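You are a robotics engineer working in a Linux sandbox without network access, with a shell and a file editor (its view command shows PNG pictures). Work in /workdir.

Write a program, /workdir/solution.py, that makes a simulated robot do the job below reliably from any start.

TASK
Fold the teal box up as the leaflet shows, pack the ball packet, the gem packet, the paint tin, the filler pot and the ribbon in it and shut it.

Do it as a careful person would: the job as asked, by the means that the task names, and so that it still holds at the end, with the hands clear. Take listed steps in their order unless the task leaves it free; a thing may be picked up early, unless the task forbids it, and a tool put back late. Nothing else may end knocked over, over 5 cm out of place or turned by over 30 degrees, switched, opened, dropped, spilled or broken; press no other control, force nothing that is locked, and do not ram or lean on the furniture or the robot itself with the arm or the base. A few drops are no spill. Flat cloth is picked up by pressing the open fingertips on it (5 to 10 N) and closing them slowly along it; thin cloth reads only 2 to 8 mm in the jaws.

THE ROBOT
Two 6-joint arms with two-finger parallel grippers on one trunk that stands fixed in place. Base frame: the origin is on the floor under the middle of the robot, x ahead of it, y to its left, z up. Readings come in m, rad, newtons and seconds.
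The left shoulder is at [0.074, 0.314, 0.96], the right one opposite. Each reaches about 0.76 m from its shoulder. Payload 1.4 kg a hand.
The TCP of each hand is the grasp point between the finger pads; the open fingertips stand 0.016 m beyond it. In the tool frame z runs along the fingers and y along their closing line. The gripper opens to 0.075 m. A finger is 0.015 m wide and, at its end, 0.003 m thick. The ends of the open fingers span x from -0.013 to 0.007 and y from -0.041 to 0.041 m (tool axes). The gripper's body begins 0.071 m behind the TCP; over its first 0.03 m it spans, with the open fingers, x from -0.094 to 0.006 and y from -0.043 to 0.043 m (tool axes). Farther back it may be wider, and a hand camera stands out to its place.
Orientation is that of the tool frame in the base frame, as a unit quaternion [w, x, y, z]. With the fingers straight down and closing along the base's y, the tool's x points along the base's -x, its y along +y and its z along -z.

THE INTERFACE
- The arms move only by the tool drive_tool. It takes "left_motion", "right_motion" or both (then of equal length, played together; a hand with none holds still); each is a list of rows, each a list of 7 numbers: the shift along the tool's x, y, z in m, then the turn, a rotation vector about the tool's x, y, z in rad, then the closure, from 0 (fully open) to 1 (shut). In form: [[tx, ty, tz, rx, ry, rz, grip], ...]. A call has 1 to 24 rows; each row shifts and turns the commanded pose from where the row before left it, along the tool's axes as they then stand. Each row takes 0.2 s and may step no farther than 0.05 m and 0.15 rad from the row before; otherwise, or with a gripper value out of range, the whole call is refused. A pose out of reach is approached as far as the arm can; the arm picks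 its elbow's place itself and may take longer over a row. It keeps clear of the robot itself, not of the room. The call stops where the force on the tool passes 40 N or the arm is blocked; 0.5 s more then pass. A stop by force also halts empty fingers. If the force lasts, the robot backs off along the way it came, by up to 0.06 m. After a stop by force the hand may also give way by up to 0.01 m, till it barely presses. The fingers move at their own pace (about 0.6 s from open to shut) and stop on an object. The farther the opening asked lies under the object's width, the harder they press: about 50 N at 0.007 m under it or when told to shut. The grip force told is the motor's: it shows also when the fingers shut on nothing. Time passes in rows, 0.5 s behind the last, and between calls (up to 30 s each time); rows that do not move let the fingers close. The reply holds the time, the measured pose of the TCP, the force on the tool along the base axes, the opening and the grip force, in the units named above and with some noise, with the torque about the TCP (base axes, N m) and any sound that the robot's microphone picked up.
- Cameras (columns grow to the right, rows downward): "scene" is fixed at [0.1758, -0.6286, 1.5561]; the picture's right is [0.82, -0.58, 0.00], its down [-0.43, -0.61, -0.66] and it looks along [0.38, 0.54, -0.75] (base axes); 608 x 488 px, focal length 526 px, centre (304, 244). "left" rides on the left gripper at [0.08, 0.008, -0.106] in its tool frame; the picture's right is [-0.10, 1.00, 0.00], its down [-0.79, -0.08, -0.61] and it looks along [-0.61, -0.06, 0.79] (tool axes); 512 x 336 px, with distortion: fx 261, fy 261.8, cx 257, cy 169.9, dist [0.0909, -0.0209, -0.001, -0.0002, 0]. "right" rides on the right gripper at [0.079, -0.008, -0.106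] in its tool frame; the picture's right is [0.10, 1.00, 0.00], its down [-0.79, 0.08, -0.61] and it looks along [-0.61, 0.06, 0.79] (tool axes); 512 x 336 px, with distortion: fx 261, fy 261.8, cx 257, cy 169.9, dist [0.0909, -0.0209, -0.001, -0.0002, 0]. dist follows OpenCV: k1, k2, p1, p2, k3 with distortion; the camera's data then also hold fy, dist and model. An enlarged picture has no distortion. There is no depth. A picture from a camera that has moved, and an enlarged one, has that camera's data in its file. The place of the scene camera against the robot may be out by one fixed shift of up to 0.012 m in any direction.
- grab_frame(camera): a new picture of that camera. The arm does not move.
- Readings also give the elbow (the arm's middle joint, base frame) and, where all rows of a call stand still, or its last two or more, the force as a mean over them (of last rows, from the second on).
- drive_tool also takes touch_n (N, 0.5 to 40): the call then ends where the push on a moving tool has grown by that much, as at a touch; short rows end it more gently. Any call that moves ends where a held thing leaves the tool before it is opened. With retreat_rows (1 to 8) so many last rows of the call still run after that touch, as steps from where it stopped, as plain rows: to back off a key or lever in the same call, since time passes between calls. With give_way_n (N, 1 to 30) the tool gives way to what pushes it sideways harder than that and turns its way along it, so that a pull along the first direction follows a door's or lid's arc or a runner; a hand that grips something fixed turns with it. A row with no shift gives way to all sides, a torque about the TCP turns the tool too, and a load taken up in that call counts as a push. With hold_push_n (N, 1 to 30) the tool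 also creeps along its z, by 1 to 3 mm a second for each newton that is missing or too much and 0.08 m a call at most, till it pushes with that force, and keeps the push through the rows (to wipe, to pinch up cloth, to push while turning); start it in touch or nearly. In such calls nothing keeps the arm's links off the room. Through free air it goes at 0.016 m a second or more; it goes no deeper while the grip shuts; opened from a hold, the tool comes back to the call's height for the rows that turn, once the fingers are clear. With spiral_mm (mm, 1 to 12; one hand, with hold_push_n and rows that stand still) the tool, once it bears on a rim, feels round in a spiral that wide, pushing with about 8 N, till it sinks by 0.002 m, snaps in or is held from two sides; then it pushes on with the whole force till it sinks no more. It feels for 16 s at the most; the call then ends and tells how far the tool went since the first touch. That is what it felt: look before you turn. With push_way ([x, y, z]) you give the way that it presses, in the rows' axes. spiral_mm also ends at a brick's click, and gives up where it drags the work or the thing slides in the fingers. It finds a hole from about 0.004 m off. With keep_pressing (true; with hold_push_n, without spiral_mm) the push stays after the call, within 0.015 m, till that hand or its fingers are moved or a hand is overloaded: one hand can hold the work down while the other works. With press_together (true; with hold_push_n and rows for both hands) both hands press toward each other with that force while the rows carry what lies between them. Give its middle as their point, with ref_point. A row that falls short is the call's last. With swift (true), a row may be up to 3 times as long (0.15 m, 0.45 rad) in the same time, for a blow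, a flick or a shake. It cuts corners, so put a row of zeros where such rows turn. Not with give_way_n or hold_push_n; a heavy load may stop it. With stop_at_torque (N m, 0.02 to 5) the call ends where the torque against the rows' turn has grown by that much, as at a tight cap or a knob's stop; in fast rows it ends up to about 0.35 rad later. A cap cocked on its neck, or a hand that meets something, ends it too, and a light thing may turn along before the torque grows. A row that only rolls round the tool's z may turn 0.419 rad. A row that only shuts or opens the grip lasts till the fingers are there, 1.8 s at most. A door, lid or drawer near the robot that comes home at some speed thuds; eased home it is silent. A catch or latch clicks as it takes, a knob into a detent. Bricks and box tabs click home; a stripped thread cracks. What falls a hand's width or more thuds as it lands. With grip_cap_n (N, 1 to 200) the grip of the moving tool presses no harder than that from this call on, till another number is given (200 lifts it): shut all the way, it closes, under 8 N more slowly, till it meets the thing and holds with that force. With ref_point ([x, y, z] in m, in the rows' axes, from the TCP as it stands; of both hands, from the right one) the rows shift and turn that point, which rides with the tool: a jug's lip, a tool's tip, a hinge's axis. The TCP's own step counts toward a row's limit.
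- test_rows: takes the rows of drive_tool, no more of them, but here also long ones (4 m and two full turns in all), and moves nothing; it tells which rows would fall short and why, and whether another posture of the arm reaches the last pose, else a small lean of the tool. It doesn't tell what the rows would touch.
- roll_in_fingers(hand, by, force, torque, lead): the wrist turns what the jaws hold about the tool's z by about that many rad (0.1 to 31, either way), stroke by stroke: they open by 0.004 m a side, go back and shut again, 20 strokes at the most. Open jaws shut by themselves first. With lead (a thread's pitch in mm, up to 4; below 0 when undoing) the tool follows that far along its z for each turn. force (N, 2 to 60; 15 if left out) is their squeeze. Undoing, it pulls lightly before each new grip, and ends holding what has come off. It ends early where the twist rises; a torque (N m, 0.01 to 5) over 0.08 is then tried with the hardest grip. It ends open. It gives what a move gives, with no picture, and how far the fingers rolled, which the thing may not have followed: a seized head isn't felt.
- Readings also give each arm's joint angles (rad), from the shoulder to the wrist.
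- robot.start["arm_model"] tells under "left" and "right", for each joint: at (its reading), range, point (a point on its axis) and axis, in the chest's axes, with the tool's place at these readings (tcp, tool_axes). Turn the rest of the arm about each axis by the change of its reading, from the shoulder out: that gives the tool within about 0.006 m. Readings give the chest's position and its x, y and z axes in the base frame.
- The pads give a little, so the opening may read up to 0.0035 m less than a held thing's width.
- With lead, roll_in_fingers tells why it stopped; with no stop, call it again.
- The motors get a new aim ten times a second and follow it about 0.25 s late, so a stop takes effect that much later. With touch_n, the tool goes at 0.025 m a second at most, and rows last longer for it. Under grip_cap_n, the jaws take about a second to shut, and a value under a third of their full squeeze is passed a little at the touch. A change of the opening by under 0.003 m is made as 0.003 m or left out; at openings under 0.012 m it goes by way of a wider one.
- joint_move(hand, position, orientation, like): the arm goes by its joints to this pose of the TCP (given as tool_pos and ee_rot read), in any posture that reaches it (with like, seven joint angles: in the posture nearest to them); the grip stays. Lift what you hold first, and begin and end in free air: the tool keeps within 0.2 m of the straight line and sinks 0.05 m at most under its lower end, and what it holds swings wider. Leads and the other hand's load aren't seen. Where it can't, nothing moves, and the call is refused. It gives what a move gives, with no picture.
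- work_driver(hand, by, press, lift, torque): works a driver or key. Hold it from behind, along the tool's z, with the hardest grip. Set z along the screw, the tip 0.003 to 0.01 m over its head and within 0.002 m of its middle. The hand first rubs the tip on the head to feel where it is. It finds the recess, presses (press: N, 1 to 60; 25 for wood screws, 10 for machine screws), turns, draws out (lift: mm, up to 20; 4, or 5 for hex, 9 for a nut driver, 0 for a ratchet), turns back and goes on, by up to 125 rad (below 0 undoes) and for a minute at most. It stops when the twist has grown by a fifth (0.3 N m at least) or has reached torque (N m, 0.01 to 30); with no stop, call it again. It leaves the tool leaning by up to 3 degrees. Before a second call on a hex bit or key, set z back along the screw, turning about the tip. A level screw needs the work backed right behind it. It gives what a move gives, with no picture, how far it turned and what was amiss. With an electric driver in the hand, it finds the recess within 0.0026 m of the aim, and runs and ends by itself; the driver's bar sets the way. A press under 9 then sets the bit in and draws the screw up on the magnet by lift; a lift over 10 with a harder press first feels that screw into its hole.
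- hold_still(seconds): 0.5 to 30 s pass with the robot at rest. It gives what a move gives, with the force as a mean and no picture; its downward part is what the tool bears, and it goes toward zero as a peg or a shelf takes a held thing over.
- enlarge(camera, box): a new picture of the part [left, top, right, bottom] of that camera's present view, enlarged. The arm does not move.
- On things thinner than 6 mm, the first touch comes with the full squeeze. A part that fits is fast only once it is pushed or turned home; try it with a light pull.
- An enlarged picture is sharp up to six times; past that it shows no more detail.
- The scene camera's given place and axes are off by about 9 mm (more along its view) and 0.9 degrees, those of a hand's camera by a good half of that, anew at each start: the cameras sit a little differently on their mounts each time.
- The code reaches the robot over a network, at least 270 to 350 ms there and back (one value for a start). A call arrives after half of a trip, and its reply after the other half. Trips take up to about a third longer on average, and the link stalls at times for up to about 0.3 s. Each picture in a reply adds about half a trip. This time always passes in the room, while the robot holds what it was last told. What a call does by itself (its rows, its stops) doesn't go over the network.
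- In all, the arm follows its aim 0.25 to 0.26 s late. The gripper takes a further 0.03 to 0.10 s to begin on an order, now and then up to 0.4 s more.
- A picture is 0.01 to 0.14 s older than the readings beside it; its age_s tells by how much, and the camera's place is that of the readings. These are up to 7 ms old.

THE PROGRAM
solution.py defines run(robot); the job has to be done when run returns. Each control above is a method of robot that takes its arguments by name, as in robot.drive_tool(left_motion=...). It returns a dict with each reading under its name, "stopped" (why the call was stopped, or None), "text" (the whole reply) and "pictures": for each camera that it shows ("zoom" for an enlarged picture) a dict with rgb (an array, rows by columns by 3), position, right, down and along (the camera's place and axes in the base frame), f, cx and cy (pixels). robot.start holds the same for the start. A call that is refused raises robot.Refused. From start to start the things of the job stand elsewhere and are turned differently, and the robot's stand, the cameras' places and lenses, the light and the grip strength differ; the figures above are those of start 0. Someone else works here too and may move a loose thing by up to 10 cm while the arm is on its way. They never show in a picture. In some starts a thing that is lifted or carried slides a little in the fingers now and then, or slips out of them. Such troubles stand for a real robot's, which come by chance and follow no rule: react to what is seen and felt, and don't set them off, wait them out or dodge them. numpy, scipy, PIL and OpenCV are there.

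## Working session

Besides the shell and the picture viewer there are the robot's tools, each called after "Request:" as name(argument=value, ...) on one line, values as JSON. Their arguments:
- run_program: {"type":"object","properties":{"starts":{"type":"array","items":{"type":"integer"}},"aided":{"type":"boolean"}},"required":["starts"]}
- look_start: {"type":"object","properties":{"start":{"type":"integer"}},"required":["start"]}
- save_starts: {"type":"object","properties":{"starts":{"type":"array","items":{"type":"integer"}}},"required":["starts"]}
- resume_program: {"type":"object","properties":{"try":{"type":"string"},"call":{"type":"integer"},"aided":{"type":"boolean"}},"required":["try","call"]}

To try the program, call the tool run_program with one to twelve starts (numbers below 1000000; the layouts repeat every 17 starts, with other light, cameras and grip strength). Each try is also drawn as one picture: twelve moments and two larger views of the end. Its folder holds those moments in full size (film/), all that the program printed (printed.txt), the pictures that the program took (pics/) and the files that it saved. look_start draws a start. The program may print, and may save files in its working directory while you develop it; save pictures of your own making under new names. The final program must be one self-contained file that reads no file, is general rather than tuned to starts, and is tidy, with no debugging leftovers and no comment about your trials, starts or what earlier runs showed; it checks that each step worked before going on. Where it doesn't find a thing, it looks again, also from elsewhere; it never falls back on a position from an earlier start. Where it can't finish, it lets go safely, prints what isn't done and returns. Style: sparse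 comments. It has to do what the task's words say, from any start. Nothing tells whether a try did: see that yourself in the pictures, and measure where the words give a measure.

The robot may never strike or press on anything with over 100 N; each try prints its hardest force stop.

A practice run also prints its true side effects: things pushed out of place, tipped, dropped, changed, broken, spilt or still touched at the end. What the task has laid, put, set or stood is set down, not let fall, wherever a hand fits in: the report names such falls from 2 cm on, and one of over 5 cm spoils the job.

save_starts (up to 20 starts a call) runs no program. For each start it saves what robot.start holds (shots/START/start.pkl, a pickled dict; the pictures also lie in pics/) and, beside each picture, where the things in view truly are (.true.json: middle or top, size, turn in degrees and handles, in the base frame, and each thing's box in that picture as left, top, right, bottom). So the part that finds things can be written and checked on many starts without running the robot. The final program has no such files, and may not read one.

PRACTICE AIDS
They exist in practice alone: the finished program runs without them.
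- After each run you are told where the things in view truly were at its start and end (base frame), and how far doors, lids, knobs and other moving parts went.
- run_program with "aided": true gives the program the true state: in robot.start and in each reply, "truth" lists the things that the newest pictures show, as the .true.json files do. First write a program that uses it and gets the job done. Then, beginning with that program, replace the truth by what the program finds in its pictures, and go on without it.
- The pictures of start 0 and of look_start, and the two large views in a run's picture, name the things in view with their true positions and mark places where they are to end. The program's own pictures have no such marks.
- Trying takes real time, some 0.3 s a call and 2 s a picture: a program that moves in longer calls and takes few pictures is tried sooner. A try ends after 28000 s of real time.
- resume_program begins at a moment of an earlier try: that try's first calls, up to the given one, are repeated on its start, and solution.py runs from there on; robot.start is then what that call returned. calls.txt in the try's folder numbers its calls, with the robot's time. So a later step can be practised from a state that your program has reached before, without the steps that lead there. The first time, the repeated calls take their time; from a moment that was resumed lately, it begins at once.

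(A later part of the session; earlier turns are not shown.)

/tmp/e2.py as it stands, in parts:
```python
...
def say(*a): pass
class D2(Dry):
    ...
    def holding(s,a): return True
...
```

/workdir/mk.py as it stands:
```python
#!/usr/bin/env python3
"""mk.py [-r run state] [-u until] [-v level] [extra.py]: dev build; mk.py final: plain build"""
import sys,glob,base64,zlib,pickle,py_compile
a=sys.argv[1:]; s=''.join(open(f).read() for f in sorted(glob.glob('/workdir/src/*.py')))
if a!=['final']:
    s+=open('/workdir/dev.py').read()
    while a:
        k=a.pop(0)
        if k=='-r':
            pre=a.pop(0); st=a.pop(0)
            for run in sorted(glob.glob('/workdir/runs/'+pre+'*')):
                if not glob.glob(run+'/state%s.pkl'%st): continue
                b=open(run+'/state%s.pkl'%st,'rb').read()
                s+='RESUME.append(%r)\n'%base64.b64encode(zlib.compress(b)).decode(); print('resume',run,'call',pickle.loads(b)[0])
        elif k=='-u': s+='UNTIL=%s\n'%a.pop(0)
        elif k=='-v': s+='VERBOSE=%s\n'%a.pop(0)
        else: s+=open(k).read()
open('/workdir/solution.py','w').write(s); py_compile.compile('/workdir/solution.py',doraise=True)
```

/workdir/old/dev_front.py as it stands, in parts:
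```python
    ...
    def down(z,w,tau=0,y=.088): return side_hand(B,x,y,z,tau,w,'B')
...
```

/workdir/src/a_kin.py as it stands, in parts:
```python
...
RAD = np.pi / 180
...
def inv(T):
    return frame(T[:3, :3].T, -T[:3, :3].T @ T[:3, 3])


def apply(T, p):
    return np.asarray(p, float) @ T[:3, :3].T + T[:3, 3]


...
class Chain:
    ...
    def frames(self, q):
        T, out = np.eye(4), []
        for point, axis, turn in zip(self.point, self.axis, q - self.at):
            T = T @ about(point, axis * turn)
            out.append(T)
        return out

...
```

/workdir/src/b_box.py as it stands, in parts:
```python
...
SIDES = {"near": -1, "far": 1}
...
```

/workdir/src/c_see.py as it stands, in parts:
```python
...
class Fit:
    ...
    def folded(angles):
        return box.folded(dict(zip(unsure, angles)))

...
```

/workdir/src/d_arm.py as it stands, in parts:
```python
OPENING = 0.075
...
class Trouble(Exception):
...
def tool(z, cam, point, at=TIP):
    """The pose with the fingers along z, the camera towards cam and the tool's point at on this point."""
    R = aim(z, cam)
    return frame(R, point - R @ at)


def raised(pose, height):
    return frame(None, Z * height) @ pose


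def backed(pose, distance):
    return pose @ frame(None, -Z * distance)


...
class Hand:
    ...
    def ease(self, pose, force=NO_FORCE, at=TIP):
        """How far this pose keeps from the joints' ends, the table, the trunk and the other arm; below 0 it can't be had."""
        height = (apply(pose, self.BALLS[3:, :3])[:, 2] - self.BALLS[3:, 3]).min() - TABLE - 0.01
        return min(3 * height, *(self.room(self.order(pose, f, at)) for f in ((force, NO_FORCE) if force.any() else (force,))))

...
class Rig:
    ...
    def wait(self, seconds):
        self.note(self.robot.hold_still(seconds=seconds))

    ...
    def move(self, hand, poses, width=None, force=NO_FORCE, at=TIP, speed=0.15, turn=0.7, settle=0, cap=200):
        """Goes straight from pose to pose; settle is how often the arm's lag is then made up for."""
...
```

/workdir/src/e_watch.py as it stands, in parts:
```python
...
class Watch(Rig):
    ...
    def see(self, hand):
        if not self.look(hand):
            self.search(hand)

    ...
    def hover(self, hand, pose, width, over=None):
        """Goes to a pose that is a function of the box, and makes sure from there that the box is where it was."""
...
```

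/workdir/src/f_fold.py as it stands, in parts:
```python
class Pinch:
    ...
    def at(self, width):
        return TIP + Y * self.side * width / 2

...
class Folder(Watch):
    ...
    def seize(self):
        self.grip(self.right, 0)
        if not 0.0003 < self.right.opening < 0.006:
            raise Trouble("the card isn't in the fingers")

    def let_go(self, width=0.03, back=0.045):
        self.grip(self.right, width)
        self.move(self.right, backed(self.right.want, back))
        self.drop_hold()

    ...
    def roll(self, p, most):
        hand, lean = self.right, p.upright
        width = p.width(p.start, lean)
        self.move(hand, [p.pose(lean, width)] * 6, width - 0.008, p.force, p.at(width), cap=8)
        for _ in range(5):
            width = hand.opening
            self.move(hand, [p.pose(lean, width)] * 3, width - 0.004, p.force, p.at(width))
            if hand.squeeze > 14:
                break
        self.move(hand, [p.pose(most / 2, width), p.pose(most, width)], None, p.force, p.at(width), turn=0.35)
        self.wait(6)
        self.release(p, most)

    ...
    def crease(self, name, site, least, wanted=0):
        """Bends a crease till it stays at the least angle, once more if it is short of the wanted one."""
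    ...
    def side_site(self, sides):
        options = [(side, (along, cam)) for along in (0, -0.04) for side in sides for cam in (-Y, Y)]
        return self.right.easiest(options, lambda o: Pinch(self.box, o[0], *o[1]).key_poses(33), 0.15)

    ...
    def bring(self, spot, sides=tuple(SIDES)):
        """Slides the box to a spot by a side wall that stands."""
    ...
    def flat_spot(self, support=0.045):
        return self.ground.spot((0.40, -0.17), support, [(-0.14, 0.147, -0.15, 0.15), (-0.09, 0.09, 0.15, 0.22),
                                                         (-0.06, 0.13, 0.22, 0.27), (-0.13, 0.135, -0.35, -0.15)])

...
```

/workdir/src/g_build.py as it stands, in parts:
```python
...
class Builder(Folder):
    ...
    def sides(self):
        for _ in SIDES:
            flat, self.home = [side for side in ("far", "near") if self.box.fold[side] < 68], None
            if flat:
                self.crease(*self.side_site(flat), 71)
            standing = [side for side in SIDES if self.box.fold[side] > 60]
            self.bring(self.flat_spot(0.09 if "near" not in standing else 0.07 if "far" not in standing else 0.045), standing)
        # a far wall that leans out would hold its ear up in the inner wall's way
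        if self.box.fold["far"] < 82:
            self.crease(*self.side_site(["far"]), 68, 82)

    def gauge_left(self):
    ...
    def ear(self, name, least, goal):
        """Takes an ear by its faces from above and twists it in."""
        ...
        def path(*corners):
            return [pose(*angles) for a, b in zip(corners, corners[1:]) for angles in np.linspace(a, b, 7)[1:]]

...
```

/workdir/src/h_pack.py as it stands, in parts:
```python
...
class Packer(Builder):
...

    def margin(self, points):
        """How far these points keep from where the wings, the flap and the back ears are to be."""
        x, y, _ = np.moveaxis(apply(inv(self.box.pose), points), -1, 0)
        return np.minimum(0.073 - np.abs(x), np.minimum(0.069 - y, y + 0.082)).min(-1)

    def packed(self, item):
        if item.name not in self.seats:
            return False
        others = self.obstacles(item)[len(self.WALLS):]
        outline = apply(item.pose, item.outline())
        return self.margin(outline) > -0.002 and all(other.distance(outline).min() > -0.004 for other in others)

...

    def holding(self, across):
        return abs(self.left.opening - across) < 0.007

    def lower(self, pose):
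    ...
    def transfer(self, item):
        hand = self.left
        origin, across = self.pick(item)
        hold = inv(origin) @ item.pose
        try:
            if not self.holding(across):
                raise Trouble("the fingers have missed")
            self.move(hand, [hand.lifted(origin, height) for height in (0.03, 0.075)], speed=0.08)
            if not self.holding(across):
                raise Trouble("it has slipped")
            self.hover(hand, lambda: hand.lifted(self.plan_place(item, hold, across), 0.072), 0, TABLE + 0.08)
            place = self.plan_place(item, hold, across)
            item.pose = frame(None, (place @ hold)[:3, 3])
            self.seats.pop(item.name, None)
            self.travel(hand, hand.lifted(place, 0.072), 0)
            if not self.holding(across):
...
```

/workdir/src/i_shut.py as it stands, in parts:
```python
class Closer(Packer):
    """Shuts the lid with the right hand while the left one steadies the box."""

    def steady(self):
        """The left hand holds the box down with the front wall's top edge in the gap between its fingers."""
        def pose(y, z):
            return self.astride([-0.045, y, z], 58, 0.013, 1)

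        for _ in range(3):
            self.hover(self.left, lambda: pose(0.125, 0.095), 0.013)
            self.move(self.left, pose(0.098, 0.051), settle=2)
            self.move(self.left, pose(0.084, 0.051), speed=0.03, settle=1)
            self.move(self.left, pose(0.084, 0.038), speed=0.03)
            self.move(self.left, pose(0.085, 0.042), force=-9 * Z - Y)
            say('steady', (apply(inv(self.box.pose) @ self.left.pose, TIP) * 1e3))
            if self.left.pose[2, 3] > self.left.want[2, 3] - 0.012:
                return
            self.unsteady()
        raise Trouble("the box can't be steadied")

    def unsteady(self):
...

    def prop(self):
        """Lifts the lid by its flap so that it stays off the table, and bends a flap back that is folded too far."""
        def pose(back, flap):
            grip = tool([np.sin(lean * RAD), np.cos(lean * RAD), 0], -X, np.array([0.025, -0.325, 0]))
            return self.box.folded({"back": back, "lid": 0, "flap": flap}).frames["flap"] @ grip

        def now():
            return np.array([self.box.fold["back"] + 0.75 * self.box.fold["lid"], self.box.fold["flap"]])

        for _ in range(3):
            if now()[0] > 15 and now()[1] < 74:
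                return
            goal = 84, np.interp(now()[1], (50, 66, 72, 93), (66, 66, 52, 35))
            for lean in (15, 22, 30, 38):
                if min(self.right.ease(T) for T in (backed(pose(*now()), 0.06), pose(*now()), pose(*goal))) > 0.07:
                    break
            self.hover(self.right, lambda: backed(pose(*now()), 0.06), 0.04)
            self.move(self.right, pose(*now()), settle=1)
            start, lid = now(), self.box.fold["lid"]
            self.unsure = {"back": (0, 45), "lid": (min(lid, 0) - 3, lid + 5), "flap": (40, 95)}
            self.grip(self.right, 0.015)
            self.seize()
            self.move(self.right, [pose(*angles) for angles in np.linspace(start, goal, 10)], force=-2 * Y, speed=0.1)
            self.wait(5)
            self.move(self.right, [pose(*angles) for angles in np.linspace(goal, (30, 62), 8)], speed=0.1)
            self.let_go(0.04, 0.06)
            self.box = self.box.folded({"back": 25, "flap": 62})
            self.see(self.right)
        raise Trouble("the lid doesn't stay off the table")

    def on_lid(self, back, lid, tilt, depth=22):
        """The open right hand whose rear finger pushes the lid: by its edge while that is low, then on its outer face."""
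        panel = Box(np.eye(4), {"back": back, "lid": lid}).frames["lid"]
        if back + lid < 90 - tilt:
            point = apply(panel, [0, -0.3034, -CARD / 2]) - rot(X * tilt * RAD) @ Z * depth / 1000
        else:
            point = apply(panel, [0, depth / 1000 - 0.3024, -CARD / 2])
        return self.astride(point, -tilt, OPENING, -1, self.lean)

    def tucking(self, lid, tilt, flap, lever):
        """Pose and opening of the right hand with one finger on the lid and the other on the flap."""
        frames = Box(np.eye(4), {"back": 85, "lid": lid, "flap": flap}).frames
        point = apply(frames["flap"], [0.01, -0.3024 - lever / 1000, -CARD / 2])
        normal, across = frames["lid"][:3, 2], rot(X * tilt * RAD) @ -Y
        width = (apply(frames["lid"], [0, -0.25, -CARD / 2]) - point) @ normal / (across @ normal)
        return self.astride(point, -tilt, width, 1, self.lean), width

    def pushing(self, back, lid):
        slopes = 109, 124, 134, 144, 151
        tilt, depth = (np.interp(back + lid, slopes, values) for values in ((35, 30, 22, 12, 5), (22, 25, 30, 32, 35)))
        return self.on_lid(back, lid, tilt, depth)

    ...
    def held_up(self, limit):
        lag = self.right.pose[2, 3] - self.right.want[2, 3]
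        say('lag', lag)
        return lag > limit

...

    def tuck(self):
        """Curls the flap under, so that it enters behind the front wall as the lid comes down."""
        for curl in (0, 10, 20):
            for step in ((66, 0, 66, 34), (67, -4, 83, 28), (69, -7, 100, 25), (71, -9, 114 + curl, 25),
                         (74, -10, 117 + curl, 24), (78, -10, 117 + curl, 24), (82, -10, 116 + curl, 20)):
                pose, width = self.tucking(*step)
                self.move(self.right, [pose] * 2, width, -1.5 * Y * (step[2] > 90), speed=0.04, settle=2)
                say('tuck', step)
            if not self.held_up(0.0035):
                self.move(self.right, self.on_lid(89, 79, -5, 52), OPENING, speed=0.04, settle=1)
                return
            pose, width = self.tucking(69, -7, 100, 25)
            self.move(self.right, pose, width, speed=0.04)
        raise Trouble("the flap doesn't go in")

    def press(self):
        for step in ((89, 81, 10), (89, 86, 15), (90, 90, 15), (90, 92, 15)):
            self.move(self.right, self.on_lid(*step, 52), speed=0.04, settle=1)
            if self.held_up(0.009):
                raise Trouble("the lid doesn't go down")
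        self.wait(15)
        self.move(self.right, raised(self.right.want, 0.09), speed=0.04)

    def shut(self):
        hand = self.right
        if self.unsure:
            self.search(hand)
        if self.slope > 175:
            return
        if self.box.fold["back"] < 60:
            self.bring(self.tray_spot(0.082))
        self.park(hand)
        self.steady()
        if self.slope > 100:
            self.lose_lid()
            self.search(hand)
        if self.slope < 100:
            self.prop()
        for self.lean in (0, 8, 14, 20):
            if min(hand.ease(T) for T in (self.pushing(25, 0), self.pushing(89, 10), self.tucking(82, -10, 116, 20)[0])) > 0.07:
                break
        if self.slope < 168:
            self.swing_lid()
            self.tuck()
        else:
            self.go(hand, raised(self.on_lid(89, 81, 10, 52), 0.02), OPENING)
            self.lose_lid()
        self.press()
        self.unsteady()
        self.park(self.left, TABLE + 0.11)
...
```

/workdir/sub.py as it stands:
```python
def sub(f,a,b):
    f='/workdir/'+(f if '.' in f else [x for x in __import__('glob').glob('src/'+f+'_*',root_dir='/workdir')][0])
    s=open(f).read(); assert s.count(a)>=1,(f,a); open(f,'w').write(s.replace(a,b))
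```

```bash
cd /workdir && cat > /tmp/p1.py <<'E'
import sys; sys.path.insert(0,'/workdir')
from sub import sub
sub('f','''        self.move(hand, [p.pose(most / 2, width), p.pose(most, width)], None, p.force, p.at(width), turn=0.35)''',
'''        self.move(hand, [p.pose(most / 2, width), p.pose(most, width)], width - 0.009, p.force, p.at(width), turn=0.35, cap=16)''')
sub('g','''        for _ in SIDES:
            flat, self.home = [side for side in ("far", "near") if self.box.fold[side] < 68], None
            if flat:
                self.crease(*self.side_site(flat), 71)
            standing = [side for side in SIDES if self.box.fold[side] > 60]
            self.bring(self.flat_spot(0.09 if "near" not in standing else 0.07 if "far" not in standing else 0.045), standing)
        # a far wall that leans out would hold its ear up in the inner wall's way
        if self.box.fold["far"] < 82:
            self.crease(*self.side_site(["far"]), 68, 82)
''','''        for _ in range(3):
            flat = [side for side in ("far", "near") if self.box.fold[side] < 55]
            if len(flat) < 2:
                support = 0.09 if "near" in flat else 0.07 if flat else 0.045
                self.bring(self.flat_spot(support), [side for side in SIDES if side not in flat])
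            if flat:
                self.crease(*self.side_site(flat), 60)
        # a far wall that leans out would hold its ear up in the inner wall's way
        for side, least, wanted in (("near", 64, 68), ("far", 68, 82)):
            if self.box.fold[side] < wanted:
                self.crease(*self.side_site([side]), least, wanted)
''')
# packing
sub('h','''    def margin(self, points):
        """How far these points keep from where the wings, the flap and the back ears are to be."""
        x, y, _ = np.moveaxis(apply(inv(self.box.pose), points), -1, 0)
        return np.minimum(0.073 - np.abs(x), np.minimum(0.069 - y, y + 0.082)).min(-1)
''','''    def margin(self, points, back=0.082):
        """How far these points keep from where the wings, the flap and the back wall are to be."""
        x, y, _ = np.moveaxis(apply(inv(self.box.pose), points), -1, 0)
        return np.minimum(0.073 - np.abs(x), np.minimum(0.069 - y, y + back)).min(-1)
''')
sub('h','''        return self.margin(outline) > -0.002 and all(''','''        # the back wall shoves in what stands out a little there
        return self.margin(outline, 0.094) > -0.002 and all(''')
sub('h','''        return abs(self.left.opening - across) < 0.007
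''','''        return across - 0.007 < self.left.opening < across + leeway
''')
sub('h','def holding(self, across):','def holding(self, across, leeway=0.007):')
sub('h','''        hold = inv(origin) @ item.pose
        try:
            if not self.holding(across):
                raise Trouble("the fingers have missed")
''','''        hold, boxed = inv(origin) @ item.pose, item.name in self.seats
        if boxed:
            self.unsure = {side + " back ear": (50, 100) for side in SIDES}
        try:
            if not self.holding(across):
                raise Trouble("the fingers have missed")
            if boxed and not self.holding(across, 0.0008):
                self.grip(hand, across + 0.01)
                raise Trouble("the fingers have caught the card too")
''')
# lid
s=open('/workdir/src/i_shut.py').read()
a=s.index('    def prop(self):'); b=s.index('    def on_lid(')
s=s[:a]+'''    def prop(self):
        """Lifts the lid by its flap so that it stays off the table, in line with the back wall and with the flap half folded."""
        def pose(angles):
            grip = tool([np.sin(lean * RAD), np.cos(lean * RAD), 0], -X, np.array([0.025, -0.325, 0]))
            return self.box.folded(dict(zip(self.LID, angles))).frames["flap"] @ grip

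        def now():
            return [self.box.fold[name] for name in self.LID]

        for _ in range(4):
            back, lid, flap = now()
            if back + 0.75 * lid > 15 and lid < 22 and flap < 74:
                return
            goal = 84, -0.5 * max(0, lid - 8), np.interp(flap, (50, 66, 72, 93), (66, 66, 52, 35))
            for lean in (15, 22, 30, 38):
                if min(self.right.ease(T) for T in (backed(pose(now()), 0.06), pose(now()), pose(goal))) > 0.07:
                    break
            self.hover(self.right, lambda: backed(pose(now()), 0.06), 0.04)
            self.move(self.right, pose(now()), settle=1)
            start, end = now(), (max(30, back), 0.25 * lid, 62)
            self.unsure = {"back": (0, end[0] + 15), "lid": (min(lid, 0) - 3, lid + 5), "flap": (40, 95)}
            self.grip(self.right, 0.015)
            self.seize()
            self.move(self.right, list(map(pose, np.linspace(start, goal, 10))), force=-2 * Y, speed=0.1)
            self.wait(5)
            self.move(self.right, list(map(pose, np.linspace(goal, end, 8))), speed=0.1)
            self.let_go(0.04, 0.06)
            self.box = self.box.folded(dict(zip(self.LID, end)))
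            self.see(self.right)
        raise Trouble("the lid can't be set up for shutting")

'''+s[b:]
s=s.replace('''    """Shuts the lid with the right hand while the left one steadies the box."""

''','''    """Shuts the lid with the right hand while the left one steadies the box."""

    LID = "back", "lid", "flap"

''')
a=s.index('    def tuck(self):'); b=s.index('    def shut(self):')
s=s[:a]+'''    def tuck(self):
        """Curls the flap under, so that it enters behind the front wall as the lid comes down."""
        for curl in (0, 10, 5):
            for step in ((66, 0, 66, 34), (67, -4, 83, 28), (69, -7, 100, 25), (71, -9, 114 + curl, 25),
                         (74, -10, 117 + curl, 24), (78, -10, 117 + curl, 24), (82, -10, 116 + curl, 20), (84, -10, 113, 18)):
                pose, width = self.tucking(*step)
                self.move(self.right, [pose] * 2, width, -1.5 * Y * (step[2] > 90), speed=0.04, settle=2)
                say('tuck', step)
            self.move(self.right, self.on_lid(89, 80, -5, 52), OPENING, speed=0.04, settle=1)
            self.move(self.right, self.on_lid(89, 85, 10, 52), speed=0.04)
            if not self.held_up(0.007):
                return
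            self.move(self.right, [self.on_lid(89, 75, 0, 52), self.pushing(89, 62)], speed=0.04)
        raise Trouble("the flap doesn't go in")

    def press(self):
        for step in ((89, 87, 15), (90, 90, 15), (90, 92, 15)):
            self.move(self.right, self.on_lid(*step, 52), speed=0.04, settle=1)
            if self.held_up(0.015):
                raise Trouble("the lid doesn't go down")
        self.wait(15)
        self.move(self.right, raised(self.right.want, 0.09), speed=0.04)

'''+s[b:]
s=s.replace('''        if self.slope < 100:
            self.prop()
''','''        if self.slope < 100:
            for side in SIDES:
                if self.box.fold[side + " back ear"] < 78:
                    self.ear(side + " back ear", 78, 110)
            self.prop()
''')
open('/workdir/src/i_shut.py','w').write(s)
E
python3 /tmp/p1.py && ./mk.py -u 2 && cat /tmp/e2.py | head -40
```

```text
exec(open('/tmp/e.py').read().split("if __"+"name__")[0])
def say(*a): pass
class D2(Dry):
    def view(s,h): return None
    def peek(s): return None
    def look(s,h):
        if 'lid' in s.unsure and len(s.unsure)==1: s.box=s.box.folded({'lid':90}); s.unsure={}
        if 'lid' in s.unsure: s.box=s.box.folded({'back':25,'flap':63}); s.unsure={}
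        return Dry.look(s,h)
    def spot_item(s,item,view,near,span):
        if item.pose is None: t=s.tr[item.name]; item.pose=frame(rot(Z*t['yaw']*RAD),[*(np.array(t['centre'][:2])+[.002,0]),BOARD])
        if s.margin(item.pose[None,:3,3])>0 and item.name not in s.seats: item.pose=s.last; s.seats[item.name]=inv(s.box.pose)@item.pose
        return True
    def holding(s,a): return True
    def plan_pick(s,item):
        s.tag=item.name[:3]; r=Job.plan_pick(s,item); s.pk=r[0]; return r
    def plan_place(s,item,hold,across):
        t0=time.time(); p=Job.plan_place(s,item,hold,across); T=p@hold; s.last=frame(rot(Z*np.arctan2(T[1,0],T[0,0])),[*T[:2,3],TABLE+CARD])
        d=lambda p:'%d/%d'%(np.arctan2(p[1,0],p[0,0])/RAD%360,np.arccos(-p[2,2])/RAD+.5)
        s.out[item.name]='%s %s>%s %s w%d c%.0f'%(item.name[:3],d(s.pk),d(p),(apply(inv(s.box.pose),T[:3,3])[:2]*1e3).round().astype(int),across*1e3,1e3*s.clearance(item,apply(p,hand_hull(across+.008)))); s.dt=time.time()-t0
        return p

def dry2(k,b,lim=.03):
    j=D2(r); j.log={}; j.out={}; j.tr=shot_truth(k); j.clicks=2; j.box=Box(lying(*b,0),Builder.TRAY|{'near back ear':88,'far back ear':88,'back':5}); j.tray_spot=lambda s=0:(*b,0); j.ground=R(); j.ground.spot=lambda *a:(.35,b[1]+.04,0); j.tag='park'; j.park(j.left); j.park(j.right)
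    def grip(hand,w,cap=200): Job.grip(j,hand,w,cap); hand.opening=max(hand.opening,.008) if hand is j.left else hand.opening
    j.grip=grip
    for n,f in j.steps()[8:]:
        j.tag=n
        try: f()
        except Trouble as t: print('TROUBLE',n,t)
    print(k,b,'%.1fs'%j.dt,' | '.join(j.out.values())); print('   ','; '.join('%s/%s/%s %.2f %s'%(k[0].replace('the ',''),k[1],k[2],v[0],v[1]) for k,v in j.log.items() if v[0]<lim))
if __name__=='__main__':
    for k,b in eval(sys.argv[1]): dry2(k,b)
```

Request:
run_program(starts=[32,30,43,17,29,31,33,48,35,36,37,38], aided=true)

```text
start 32: the program ran to its end; ended at 417 s after 198 calls; force stops 4, the hardest at 48 N; side effects: none; picture: runs/076_start32/film.png
truly, at the start (base frame, m): teal box middle [0.363, -0.133, 0.741], turned -164.0 degrees; ball packet middle [0.441, 0.253, 0.758], turned 125.0 degrees; teal box inside top [0.364, -0.134, 0.743], turned -164.0 degrees; gem packet middle [0.483, 0.331, 0.757], turned 125.0 degrees; paint tin middle [0.597, 0.313, 0.758], turned 125.0 degrees; filler pot middle [0.551, 0.379, 0.758], turned 125.0 degrees; ribbon middle [0.529, 0.266, 0.757], turned 125.0 degrees; teal box right front ear middle [0.228, -0.054, 0.741], turned to -0.0 degrees (shut 90.0, open 0.0); teal box front wall middle [0.332, -0.024, 0.741], turned to -0.0 degrees (shut 90.0, open 0.0); teal box wall top middle [0.324, 0.005, 0.741], turned to -0.0 degrees (shut 90.0, open 0.0); teal box inner wall middle [0.316, 0.033, 0.741], turned to -0.0 degrees (shut 90.0, open 0.0); supplies board middle [0.496, 0.292, 0.758], turned 125.0 degrees; teal box right side middle [0.259, -0.163, 0.741], turned to -0.0 degrees (shut 90.0, open 0.0); teal box left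 front ear middle [0.436, 0.005, 0.741], turned to -0.0 degrees (shut 90.0, open 0.0); teal box left side middle [0.467, -0.103, 0.741], turned to -0.0 degrees (shut 90.0, open 0.0); teal box right back ear middle [0.291, -0.271, 0.741], turned to 0.0 degrees (shut 90.0, open 0.0)
truly, at the end (base frame, m): teal box middle [0.436, -0.173, 0.742], turned 178.0 degrees; ball packet middle [0.441, 0.253, 0.758], turned 125.0 degrees; teal box inside top [0.436, -0.175, 0.743], turned 178.0 degrees; gem packet middle [0.483, 0.331, 0.757], turned 125.0 degrees; paint tin middle [0.597, 0.313, 0.758], turned 125.0 degrees; filler pot middle [0.551, 0.379, 0.758], turned 125.0 degrees; ribbon middle [0.529, 0.266, 0.757], turned 125.0 degrees; teal box right lid wing middle [0.33, -0.394, 0.742], turned to 0.2 degrees (shut 90.0, open 0.0); teal box lid flap middle [0.424, -0.498, 0.742], turned to 0.0 degrees (shut 90.0, open 0.0); teal box lid middle [0.428, -0.395, 0.741], turned to 0.0 degrees (shut 90.0, open 0.0); teal box right back ear middle [0.328, -0.282, 0.756], turned to 0.0 degrees (shut 90.0, open 0.0); teal box back wall middle [0.432, -0.287, 0.742], turned to -0.0 degrees (shut 90.0, open 0.0); teal box left lid wing middle [0.525, -0.402, 0.742], turned to 0.6 degrees (shut 90.0, open 0.0); supplies board middle [0.496, 0.292, 0.758], turned 125.0 degrees; teal box left back ear middle [0.52, -0.289, 0.767], turned to -0.0 degrees (shut 90.0, open 0.0); teal box right side middle [0.332, -0.17, 0.756], turned to 32.0 degrees (shut 90.0, open 0.0)
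truly, parts that move: teal box right front ear turns from 90 (shut) to 0 (open) degrees: -0 at the start, -0 to -0 on the way, 0 at the end; teal box front wall turns from 90 (shut) to 0 (open) degrees: -0 at the start, -0 to 0.1 on the way, 0 at the end; teal box wall top turns from 90 (shut) to 0 (open) degrees: -0 at the start, -0.1 to -0 on the way, -0 at the end; teal box inner wall turns from 90 (shut) to 0 (open) degrees: -0 at the start, -0 to -0 on the way, -0 at the end; teal box right side turns from 90 (shut) to 0 (open) degrees: -0 at the start, -0 to 67 on the way, 32 at the end; teal box left front ear turns from 90 (shut) to 0 (open) degrees: -0 at the start, -0 to -0 on the way, -0 at the end; teal box left side turns from 90 (shut) to 0 (open) degrees: -0 at the start, -0 to 128.7 on the way, 75.5 at the end; teal box right back ear turns from 90 (shut) to 0 (open) degrees: 0 at the start, 0 to 0.1 on the way, 0 at the end

start 30: the program ran to its end; ended at 357 s after 166 calls; force stops 0; side effects: none; picture: runs/076_start30/film.png
truly, at the start (base frame, m): teal box middle [0.465, -0.131, 0.741], turned 157.0 degrees; ball packet middle [0.428, 0.271, 0.758], turned 76.0 degrees; teal box inside top [0.464, -0.132, 0.743], turned 157.0 degrees; gem packet middle [0.515, 0.29, 0.757], turned 76.0 degrees; paint tin middle [0.576, 0.192, 0.758], turned 76.0 degrees; filler pot middle [0.596, 0.269, 0.758], turned 76.0 degrees; ribbon middle [0.496, 0.212, 0.757], turned 76.0 degrees; teal box right side middle [0.365, -0.088, 0.741], turned to -0.0 degrees (shut 90.0, open 0.0); teal box right front ear middle [0.41, 0.015, 0.741], turned to -0.0 degrees (shut 90.0, open 0.0); teal box right back ear middle [0.321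, -0.192, 0.741], turned to 0.0 degrees (shut 90.0, open 0.0); teal box front wall middle [0.509, -0.027, 0.741], turned to -0.0 degrees (shut 90.0, open 0.0); teal box back wall middle [0.421, -0.235, 0.741], turned to -0.0 degrees (shut 90.0, open 0.0); teal box right lid wing middle [0.287, -0.299, 0.741], turned to 0.0 degrees (shut 90.0, open 0.0); teal box wall top middle [0.521, 0.001, 0.741], turned to -0.0 degrees (shut 90.0, open 0.0); teal box inner wall middle [0.532, 0.028, 0.741], turned to -0.0 degrees (shut 90.0, open 0.0); teal box lid middle [0.378, -0.334, 0.741], turned to 0.0 degrees (shut 90.0, open 0.0)
truly, at the end (base frame, m): teal box middle [0.404, -0.163, 0.742], turned -177.0 degrees; ball packet middle [0.428, 0.271, 0.758], turned 76.0 degrees; teal box inside top [0.404, -0.165, 0.743], turned -177.0 degrees; gem packet middle [0.515, 0.29, 0.757], turned 76.0 degrees; paint tin middle [0.576, 0.192, 0.758], turned 76.0 degrees; filler pot middle [0.596, 0.269, 0.758], turned 76.0 degrees; ribbon middle [0.496, 0.212, 0.757], turned 76.0 degrees; teal box left side middle [0.488, -0.159, 0.768], turned to 86.1 degrees (shut 90.0, open 0.0); teal box left back ear middle [0.498, -0.271, 0.768], turned to -9.3 degrees (shut 90.0, open 0.0); teal box left front ear middle [0.486, -0.047, 0.768], turned to -9.1 degrees (shut 90.0, open 0.0); teal box back wall middle [0.41, -0.276, 0.741], turned to -0.0 degrees (shut 90.0, open 0.0); teal box front wall middle [0.398, -0.05, 0.742], turned to 0.2 degrees (shut 90.0, open 0.0); leaflet middle [0.73, -0.204, 0.873], turned -100.0 degrees; teal box wall top middle [0.397, -0.02, 0.742], turned to 0.0 degrees (shut 90.0, open 0.0); teal box right side middle [0.314, -0.168, 0.766], turned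 to 69.4 degrees (shut 90.0, open 0.0); teal box inner wall middle [0.395, 0.009, 0.742], turned to 0.0 degrees (shut 90.0, open 0.0)
truly, parts that move: teal box right side turns from 90 (shut) to 0 (open) degrees: -0 at the start, -0 to 120.4 on the way, 69.4 at the end; teal box right front ear turns from 90 (shut) to 0 (open) degrees: -0 at the start, -0 to -0 on the way, -0 at the end; teal box right back ear turns from 90 (shut) to 0 (open) degrees: 0 at the start, 0 to 0 on the way, 0 at the end; teal box front wall turns from 90 (shut) to 0 (open) degrees: -0 at the start, -0 to 0.2 on the way, 0.2 at the end; teal box back wall turns from 90 (shut) to 0 (open) degrees: -0 at the start, -0.1 to 0.4 on the way, -0 at the end; teal box right lid wing turns from 90 (shut) to 0 (open) degrees: 0 at the start, 0 to 0 on the way, 0 at the end; teal box wall top turns from 90 (shut) to 0 (open) degrees: -0 at the start, -0 to -0 on the way, 0 at the end; teal box inner wall turns from 90 (shut) to 0 (open) degrees: -0 at the start, -0 to -0 on the way, 0 at the end

start 43: the program ran to its end; ended at 287 s after 139 calls; force stops 0; side effects: none; picture: runs/076_start43/film.png
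truly, at the start (base frame, m): teal box middle [0.48, -0.189, 0.741], turned 168.0 degrees; ball packet middle [0.686, 0.229, 0.758], turned -77.0 degrees; teal box inside top [0.48, -0.191, 0.743], turned 168.0 degrees; gem packet middle [0.617, 0.171, 0.757], turned -77.0 degrees; paint tin middle [0.518, 0.23, 0.758], turned -77.0 degrees; filler pot middle [0.537, 0.152, 0.758], turned -77.0 degrees; ribbon middle [0.599, 0.249, 0.757], turned -77.0 degrees; teal box right side middle [0.374, -0.167, 0.741], turned to -0.0 degrees (shut 90.0, open 0.0); teal box right front ear middle [0.397, -0.057, 0.741], turned to -0.0 degrees (shut 90.0, open 0.0); teal box right back ear middle [0.351, -0.278, 0.741], turned to 0.0 degrees (shut 90.0, open 0.0); teal box front wall middle [0.503, -0.078, 0.741], turned to -0.0 degrees (shut 90.0, open 0.0); teal box wall top middle [0.509, -0.049, 0.741], turned to -0.0 degrees (shut 90.0, open 0.0); teal box inner wall middle [0.515, -0.02, 0.741], turned to -0.0 degrees (shut 90.0, open 0.0); teal box back wall middle [0.457, -0.3, 0.741], turned to -0.0 degrees (shut 90.0, open 0.0); supplies board middle [0.62, 0.213, 0.758], turned -77.0 degrees; teal box right lid wing middle [0.339, -0.39, 0.741], turned to 0.0 degrees (shut 90.0, open 0.0)
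truly, at the end (base frame, m): teal box middle [0.405, -0.161, 0.742], turned -180.0 degrees; ball packet middle [0.686, 0.229, 0.758], turned -77.0 degrees; teal box inside top [0.405, -0.163, 0.743], turned -180.0 degrees; gem packet middle [0.617, 0.171, 0.757], turned -77.0 degrees; paint tin middle [0.518, 0.23, 0.758], turned -77.0 degrees; filler pot middle [0.537, 0.152, 0.758], turned -77.0 degrees; ribbon middle [0.599, 0.249, 0.757], turned -77.0 degrees; teal box right side middle [0.313, -0.162, 0.766], turned to 67.3 degrees (shut 90.0, open 0.0); teal box right back ear middle [0.314, -0.274, 0.766], turned to 0.0 degrees (shut 90.0, open 0.0); teal box right front ear middle [0.313, -0.049, 0.766], turned to 0.0 degrees (shut 90.0, open 0.0); teal box back wall middle [0.406, -0.275, 0.742], turned to -0.0 degrees (shut 90.0, open 0.0); teal box front wall middle [0.405, -0.048, 0.742], turned to 0.0 degrees (shut 90.0, open 0.0); teal box left side middle [0.489, -0.161, 0.768], turned to 86.0 degrees (shut 90.0, open 0.0); teal box wall top middle [0.405, -0.018, 0.742], turned to 0.0 degrees (shut 90.0, open 0.0); teal box left back ear middle [0.494, -0.273, 0.768], turned to -9.5 degrees (shut 90.0, open 0.0); teal box inner wall middle [0.404, 0.011, 0.742], turned to 0.0 degrees (shut 90.0, open 0.0)
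truly, parts that move: teal box right side turns from 90 (shut) to 0 (open) degrees: -0 at the start, -0 to 115.5 on the way, 67.3 at the end; teal box right front ear turns from 90 (shut) to 0 (open) degrees: -0 at the start, -0 to -0 on the way, 0 at the end; teal box right back ear turns from 90 (shut) to 0 (open) degrees: 0 at the start, 0 to 0 on the way, 0 at the end; teal box front wall turns from 90 (shut) to 0 (open) degrees: -0 at the start, -0 to 0.2 on the way, 0 at the end; teal box wall top turns from 90 (shut) to 0 (open) degrees: -0 at the start, -0 to -0 on the way, 0 at the end; teal box inner wall turns from 90 (shut) to 0 (open) degrees: -0 at the start, -0 to -0 on the way, 0 at the end; teal box back wall turns from 90 (shut) to 0 (open) degrees: -0 at the start, -0 to 0.3 on the way, -0 at the end; teal box right lid wing turns from 90 (shut) to 0 (open) degrees: 0 at the start, 0 to 0.4 on the way, 0.4 at the end

start 17: the program ran to its end; ended at 338 s after 160 calls; force stops 0; side effects: none; picture: runs/076_start17/film.png
truly, at the start (base frame, m): teal box middle [0.507, -0.121, 0.741], turned 179.0 degrees; ball packet middle [0.527, 0.318, 0.758], turned 34.0 degrees; teal box inside top [0.507, -0.123, 0.743], turned 179.0 degrees; gem packet middle [0.605, 0.275, 0.757], turned 34.0 degrees; paint tin middle [0.586, 0.161, 0.758], turned 34.0 degrees; filler pot middle [0.652, 0.206, 0.758], turned 34.0 degrees; ribbon middle [0.539, 0.23, 0.757], turned 34.0 degrees; teal box right front ear middle [0.401, -0.007, 0.741], turned to -0.0 degrees (shut 90.0, open 0.0); teal box right side middle [0.399, -0.119, 0.741], turned to -0.0 degrees (shut 90.0, open 0.0); teal box right back ear middle [0.397,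 -0.232, 0.741], turned to 0.0 degrees (shut 90.0, open 0.0); teal box front wall middle [0.509, -0.008, 0.741], turned to -0.0 degrees (shut 90.0, open 0.0); teal box wall top middle [0.509, 0.022, 0.741], turned to -0.0 degrees (shut 90.0, open 0.0); teal box inner wall middle [0.51, 0.051, 0.741], turned to -0.0 degrees (shut 90.0, open 0.0); supplies board middle [0.565, 0.262, 0.758], turned 34.0 degrees; teal box back wall middle [0.505, -0.235, 0.741], turned to -0.0 degrees (shut 90.0, open 0.0); teal box right lid wing middle [0.405, -0.344, 0.741], turned to 0.0 degrees (shut 90.0, open 0.0)
truly, at the end (base frame, m): teal box middle [0.409, -0.164, 0.742], turned 180.0 degrees; ball packet middle [0.527, 0.318, 0.758], turned 34.0 degrees; teal box inside top [0.409, -0.165, 0.743], turned 180.0 degrees; gem packet middle [0.605, 0.275, 0.757], turned 34.0 degrees; paint tin middle [0.586, 0.161, 0.758], turned 34.0 degrees; filler pot middle [0.652, 0.206, 0.758], turned 34.0 degrees; ribbon middle [0.539, 0.23, 0.757], turned 34.0 degrees; teal box right side middle [0.325, -0.163, 0.768], turned to 82.8 degrees (shut 90.0, open 0.0); teal box right front ear middle [0.325, -0.051, 0.768], turned to 0.4 degrees (shut 90.0, open 0.0); teal box back wall middle [0.409, -0.277, 0.741], turned to -0.0 degrees (shut 90.0, open 0.0); teal box front wall middle [0.41, -0.05, 0.742], turned to 0.0 degrees (shut 90.0, open 0.0); teal box left side middle [0.493, -0.164, 0.768], turned to 85.3 degrees (shut 90.0, open 0.0); teal box wall top middle [0.41, -0.02, 0.742], turned to 0.0 degrees (shut 90.0, open 0.0); teal box left back ear middle [0.497, -0.276, 0.768], turned to -7.7 degrees (shut 90.0, open 0.0); teal box left front ear middle [0.497, -0.052, 0.768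], turned to -7.5 degrees (shut 90.0, open 0.0); teal box inner wall middle [0.41, 0.009, 0.742], turned to 0.0 degrees (shut 90.0, open 0.0)
truly, parts that move: teal box right front ear turns from 90 (shut) to 0 (open) degrees: -0 at the start, -10.6 to 0.4 on the way, 0.4 at the end; teal box right side turns from 90 (shut) to 0 (open) degrees: -0 at the start, -0 to 139.7 on the way, 82.8 at the end; teal box right back ear turns from 90 (shut) to 0 (open) degrees: 0 at the start, -10.6 to 0.4 on the way, 0.4 at the end; teal box front wall turns from 90 (shut) to 0 (open) degrees: -0 at the start, -0 to 0.2 on the way, 0 at the end; teal box wall top turns from 90 (shut) to 0 (open) degrees: -0 at the start, -0 to -0 on the way, 0 at the end; teal box inner wall turns from 90 (shut) to 0 (open) degrees: -0 at the start, -0 to -0 on the way, 0 at the end; teal box back wall turns from 90 (shut) to 0 (open) degrees: -0 at the start, -0.3 to 0.4 on the way, -0 at the end; teal box right lid wing turns from 90 (shut) to 0 (open) degrees: 0 at the start, 0 to 0.3 on the way, 0.2 at the end

start 29: the program ran to its end; ended at 354 s after 172 calls; force stops 0; side effects: none; picture: runs/076_start29/film.png
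truly, at the start (base frame, m): teal box middle [0.503, -0.131, 0.741], turned 169.0 degrees; ball packet middle [0.491, 0.269, 0.758], turned 65.0 degrees; teal box inside top [0.503, -0.133, 0.743], turned 169.0 degrees; gem packet middle [0.58, 0.272, 0.757], turned 65.0 degrees; paint tin middle [0.623, 0.165, 0.758], turned 65.0 degrees; filler pot middle [0.656, 0.237, 0.758], turned 65.0 degrees; ribbon middle [0.547, 0.199, 0.757], turned 65.0 degrees; teal box right side middle [0.397, -0.111, 0.741], turned to -0.0 degrees (shut 90.0, open 0.0); teal box right front ear middle [0.417, -0.001, 0.741], turned to -0.0 degrees (shut 90.0, open 0.0); supplies board middle [0.553, 0.24, 0.758], turned 65.0 degrees; teal box right back ear middle [0.376, -0.222, 0.741], turned to 0.0 degrees (shut 90.0, open 0.0); teal box front wall middle [0.524, -0.02, 0.741], turned to -0.0 degrees (shut 90.0, open 0.0); teal box wall top middle [0.529, 0.01, 0.741], turned to -0.0 degrees (shut 90.0, open 0.0); teal box inner wall middle [0.535, 0.039, 0.741], turned to -0.0 degrees (shut 90.0, open 0.0); teal box back wall middle [0.482, -0.243, 0.741], turned to -0.0 degrees (shut 90.0, open 0.0); teal box right lid wing middle [0.366, -0.334, 0.741], turned to 0.0 degrees (shut 90.0, open 0.0)
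truly, at the end (base frame, m): teal box middle [0.411, -0.168, 0.742], turned 180.0 degrees; ball packet middle [0.491, 0.269, 0.758], turned 65.0 degrees; teal box inside top [0.411, -0.17, 0.743], turned 180.0 degrees; gem packet middle [0.58, 0.272, 0.757], turned 65.0 degrees; paint tin middle [0.623, 0.165, 0.758], turned 65.0 degrees; filler pot middle [0.656, 0.237, 0.758], turned 65.0 degrees; ribbon middle [0.547, 0.199, 0.757], turned 65.0 degrees; teal box right side middle [0.326, -0.168, 0.768], turned to 82.2 degrees (shut 90.0, open 0.0); teal box right back ear middle [0.325, -0.281, 0.768], turned to 0.2 degrees (shut 90.0, open 0.0); teal box right front ear middle [0.326, -0.055, 0.768], turned to 0.2 degrees (shut 90.0, open 0.0); teal box back wall middle [0.41, -0.282, 0.741], turned to -0.0 degrees (shut 90.0, open 0.0); teal box front wall middle [0.411, -0.055, 0.742], turned to 0.0 degrees (shut 90.0, open 0.0); teal box left side middle [0.494, -0.169, 0.768], turned to 85.6 degrees (shut 90.0, open 0.0); teal box wall top middle [0.411, -0.025, 0.742], turned to 0.0 degrees (shut 90.0, open 0.0); teal box left back ear middle [0.498, -0.281, 0.768], turned to -8.7 degrees (shut 90.0, open 0.0); teal box left front ear middle [0.499, -0.056, 0.768], turned to -8.5 degrees (shut 90.0, open 0.0)
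truly, parts that move: teal box right side turns from 90 (shut) to 0 (open) degrees: -0 at the start, -0 to 139.2 on the way, 82.2 at the end; teal box right front ear turns from 90 (shut) to 0 (open) degrees: -0 at the start, -9.4 to 0.2 on the way, 0.2 at the end; teal box right back ear turns from 90 (shut) to 0 (open) degrees: 0 at the start, -9.4 to 0.2 on the way, 0.2 at the end; teal box front wall turns from 90 (shut) to 0 (open) degrees: -0 at the start, -0 to 0.1 on the way, 0 at the end; teal box wall top turns from 90 (shut) to 0 (open) degrees: -0 at the start, -0 to -0 on the way, 0 at the end; teal box inner wall turns from 90 (shut) to 0 (open) degrees: -0 at the start, -0 to -0 on the way, -0 at the end; teal box back wall turns from 90 (shut) to 0 (open) degrees: -0 at the start, -0.2 to 0.5 on the way, -0 at the end; teal box right lid wing turns from 90 (shut) to 0 (open) degrees: 0 at the start, 0 to 0 on the way, 0 at the end

start 31: the program ran to its end; ended at 261 s after 124 calls; force stops 0; side effects: none; picture: runs/076_start31/film.png
truly, at the start (base frame, m): teal box middle [0.4, -0.221, 0.741], turned 176.0 degrees; ball packet middle [0.499, 0.128, 0.758], turned -136.0 degrees; teal box inside top [0.4, -0.223, 0.743], turned 176.0 degrees; gem packet middle [0.415, 0.158, 0.757], turned -136.0 degrees; paint tin middle [0.415, 0.273, 0.758], turned -136.0 degrees; filler pot middle [0.358, 0.218, 0.758], turned -136.0 degrees; ribbon middle [0.473, 0.213, 0.757], turned -136.0 degrees; teal box right front ear middle [0.299, -0.102, 0.741], turned to -0.0 degrees (shut 90.0, open 0.0); teal box front wall middle [0.407, -0.108, 0.741], turned to -0.0 degrees (shut 90.0, open 0.0); teal box right side middle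 [0.292, -0.214, 0.741], turned to -0.0 degrees (shut 90.0, open 0.0); teal box wall top middle [0.409, -0.078, 0.741], turned to -0.0 degrees (shut 90.0, open 0.0); teal box inner wall middle [0.411, -0.049, 0.741], turned to -0.0 degrees (shut 90.0, open 0.0); supplies board middle [0.452, 0.177, 0.758], turned -136.0 degrees; teal box left front ear middle [0.515, -0.115, 0.741], turned to -0.0 degrees (shut 90.0, open 0.0); teal box right back ear middle [0.285, -0.327, 0.741], turned to 0.0 degrees (shut 90.0, open 0.0); teal box left side middle [0.508, -0.228, 0.741], turned to -0.0 degrees (shut 90.0, open 0.0)
truly, at the end (base frame, m): teal box middle [0.389, -0.237, 0.742], turned 178.0 degrees; ball packet middle [0.499, 0.128, 0.758], turned -136.0 degrees; teal box inside top [0.389, -0.238, 0.743], turned 178.0 degrees; gem packet middle [0.415, 0.158, 0.757], turned -136.0 degrees; paint tin middle [0.415, 0.273, 0.758], turned -136.0 degrees; filler pot middle [0.358, 0.218, 0.758], turned -136.0 degrees; ribbon middle [0.473, 0.213, 0.757], turned -136.0 degrees; teal box right side middle [0.301, -0.233, 0.768], turned to 77.2 degrees (shut 90.0, open 0.0); teal box right back ear middle [0.297, -0.346, 0.767], turned to 0.0 degrees (shut 90.0, open 0.0); teal box right front ear middle [0.305, -0.121, 0.767], turned to 0.0 degrees (shut 90.0, open 0.0); teal box back wall middle [0.385, -0.35, 0.742], turned to -0.0 degrees (shut 90.0, open 0.0); teal box front wall middle [0.393, -0.123, 0.742], turned to 0.1 degrees (shut 90.0, open 0.0); teal box left side middle [0.472, -0.24, 0.768], turned to 86.0 degrees (shut 90.0, open 0.0); teal box wall top middle [0.394, -0.093, 0.742], turned to -0.0 degrees (shut 90.0, open 0.0); teal box left back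 ear middle [0.473, -0.352, 0.768], turned to -10.4 degrees (shut 90.0, open 0.0); teal box left front ear middle [0.481, -0.128, 0.768], turned to -10.2 degrees (shut 90.0, open 0.0)
truly, parts that move: teal box right front ear turns from 90 (shut) to 0 (open) degrees: -0 at the start, -0 to -0 on the way, 0 at the end; teal box front wall turns from 90 (shut) to 0 (open) degrees: -0 at the start, -0 to 0.7 on the way, 0.1 at the end; teal box right side turns from 90 (shut) to 0 (open) degrees: -0 at the start, -0 to 131.3 on the way, 77.2 at the end; teal box wall top turns from 90 (shut) to 0 (open) degrees: -0 at the start, -0.1 to -0 on the way, -0 at the end; teal box inner wall turns from 90 (shut) to 0 (open) degrees: -0 at the start, -0.1 to -0 on the way, -0 at the end; teal box left front ear turns from 90 (shut) to 0 (open) degrees: -0 at the start, -23.8 to 0.1 on the way, -10.2 at the end; teal box right back ear turns from 90 (shut) to 0 (open) degrees: 0 at the start, 0 to 0 on the way, 0 at the end; teal box left side turns from 90 (shut) to 0 (open) degrees: -0 at the start, -0 to 146.5 on the way, 86 at the end

start 33: the program ran to its end; ended at 319 s after 149 calls; force stops 0; side effects: none; picture: runs/076_start33/film.png
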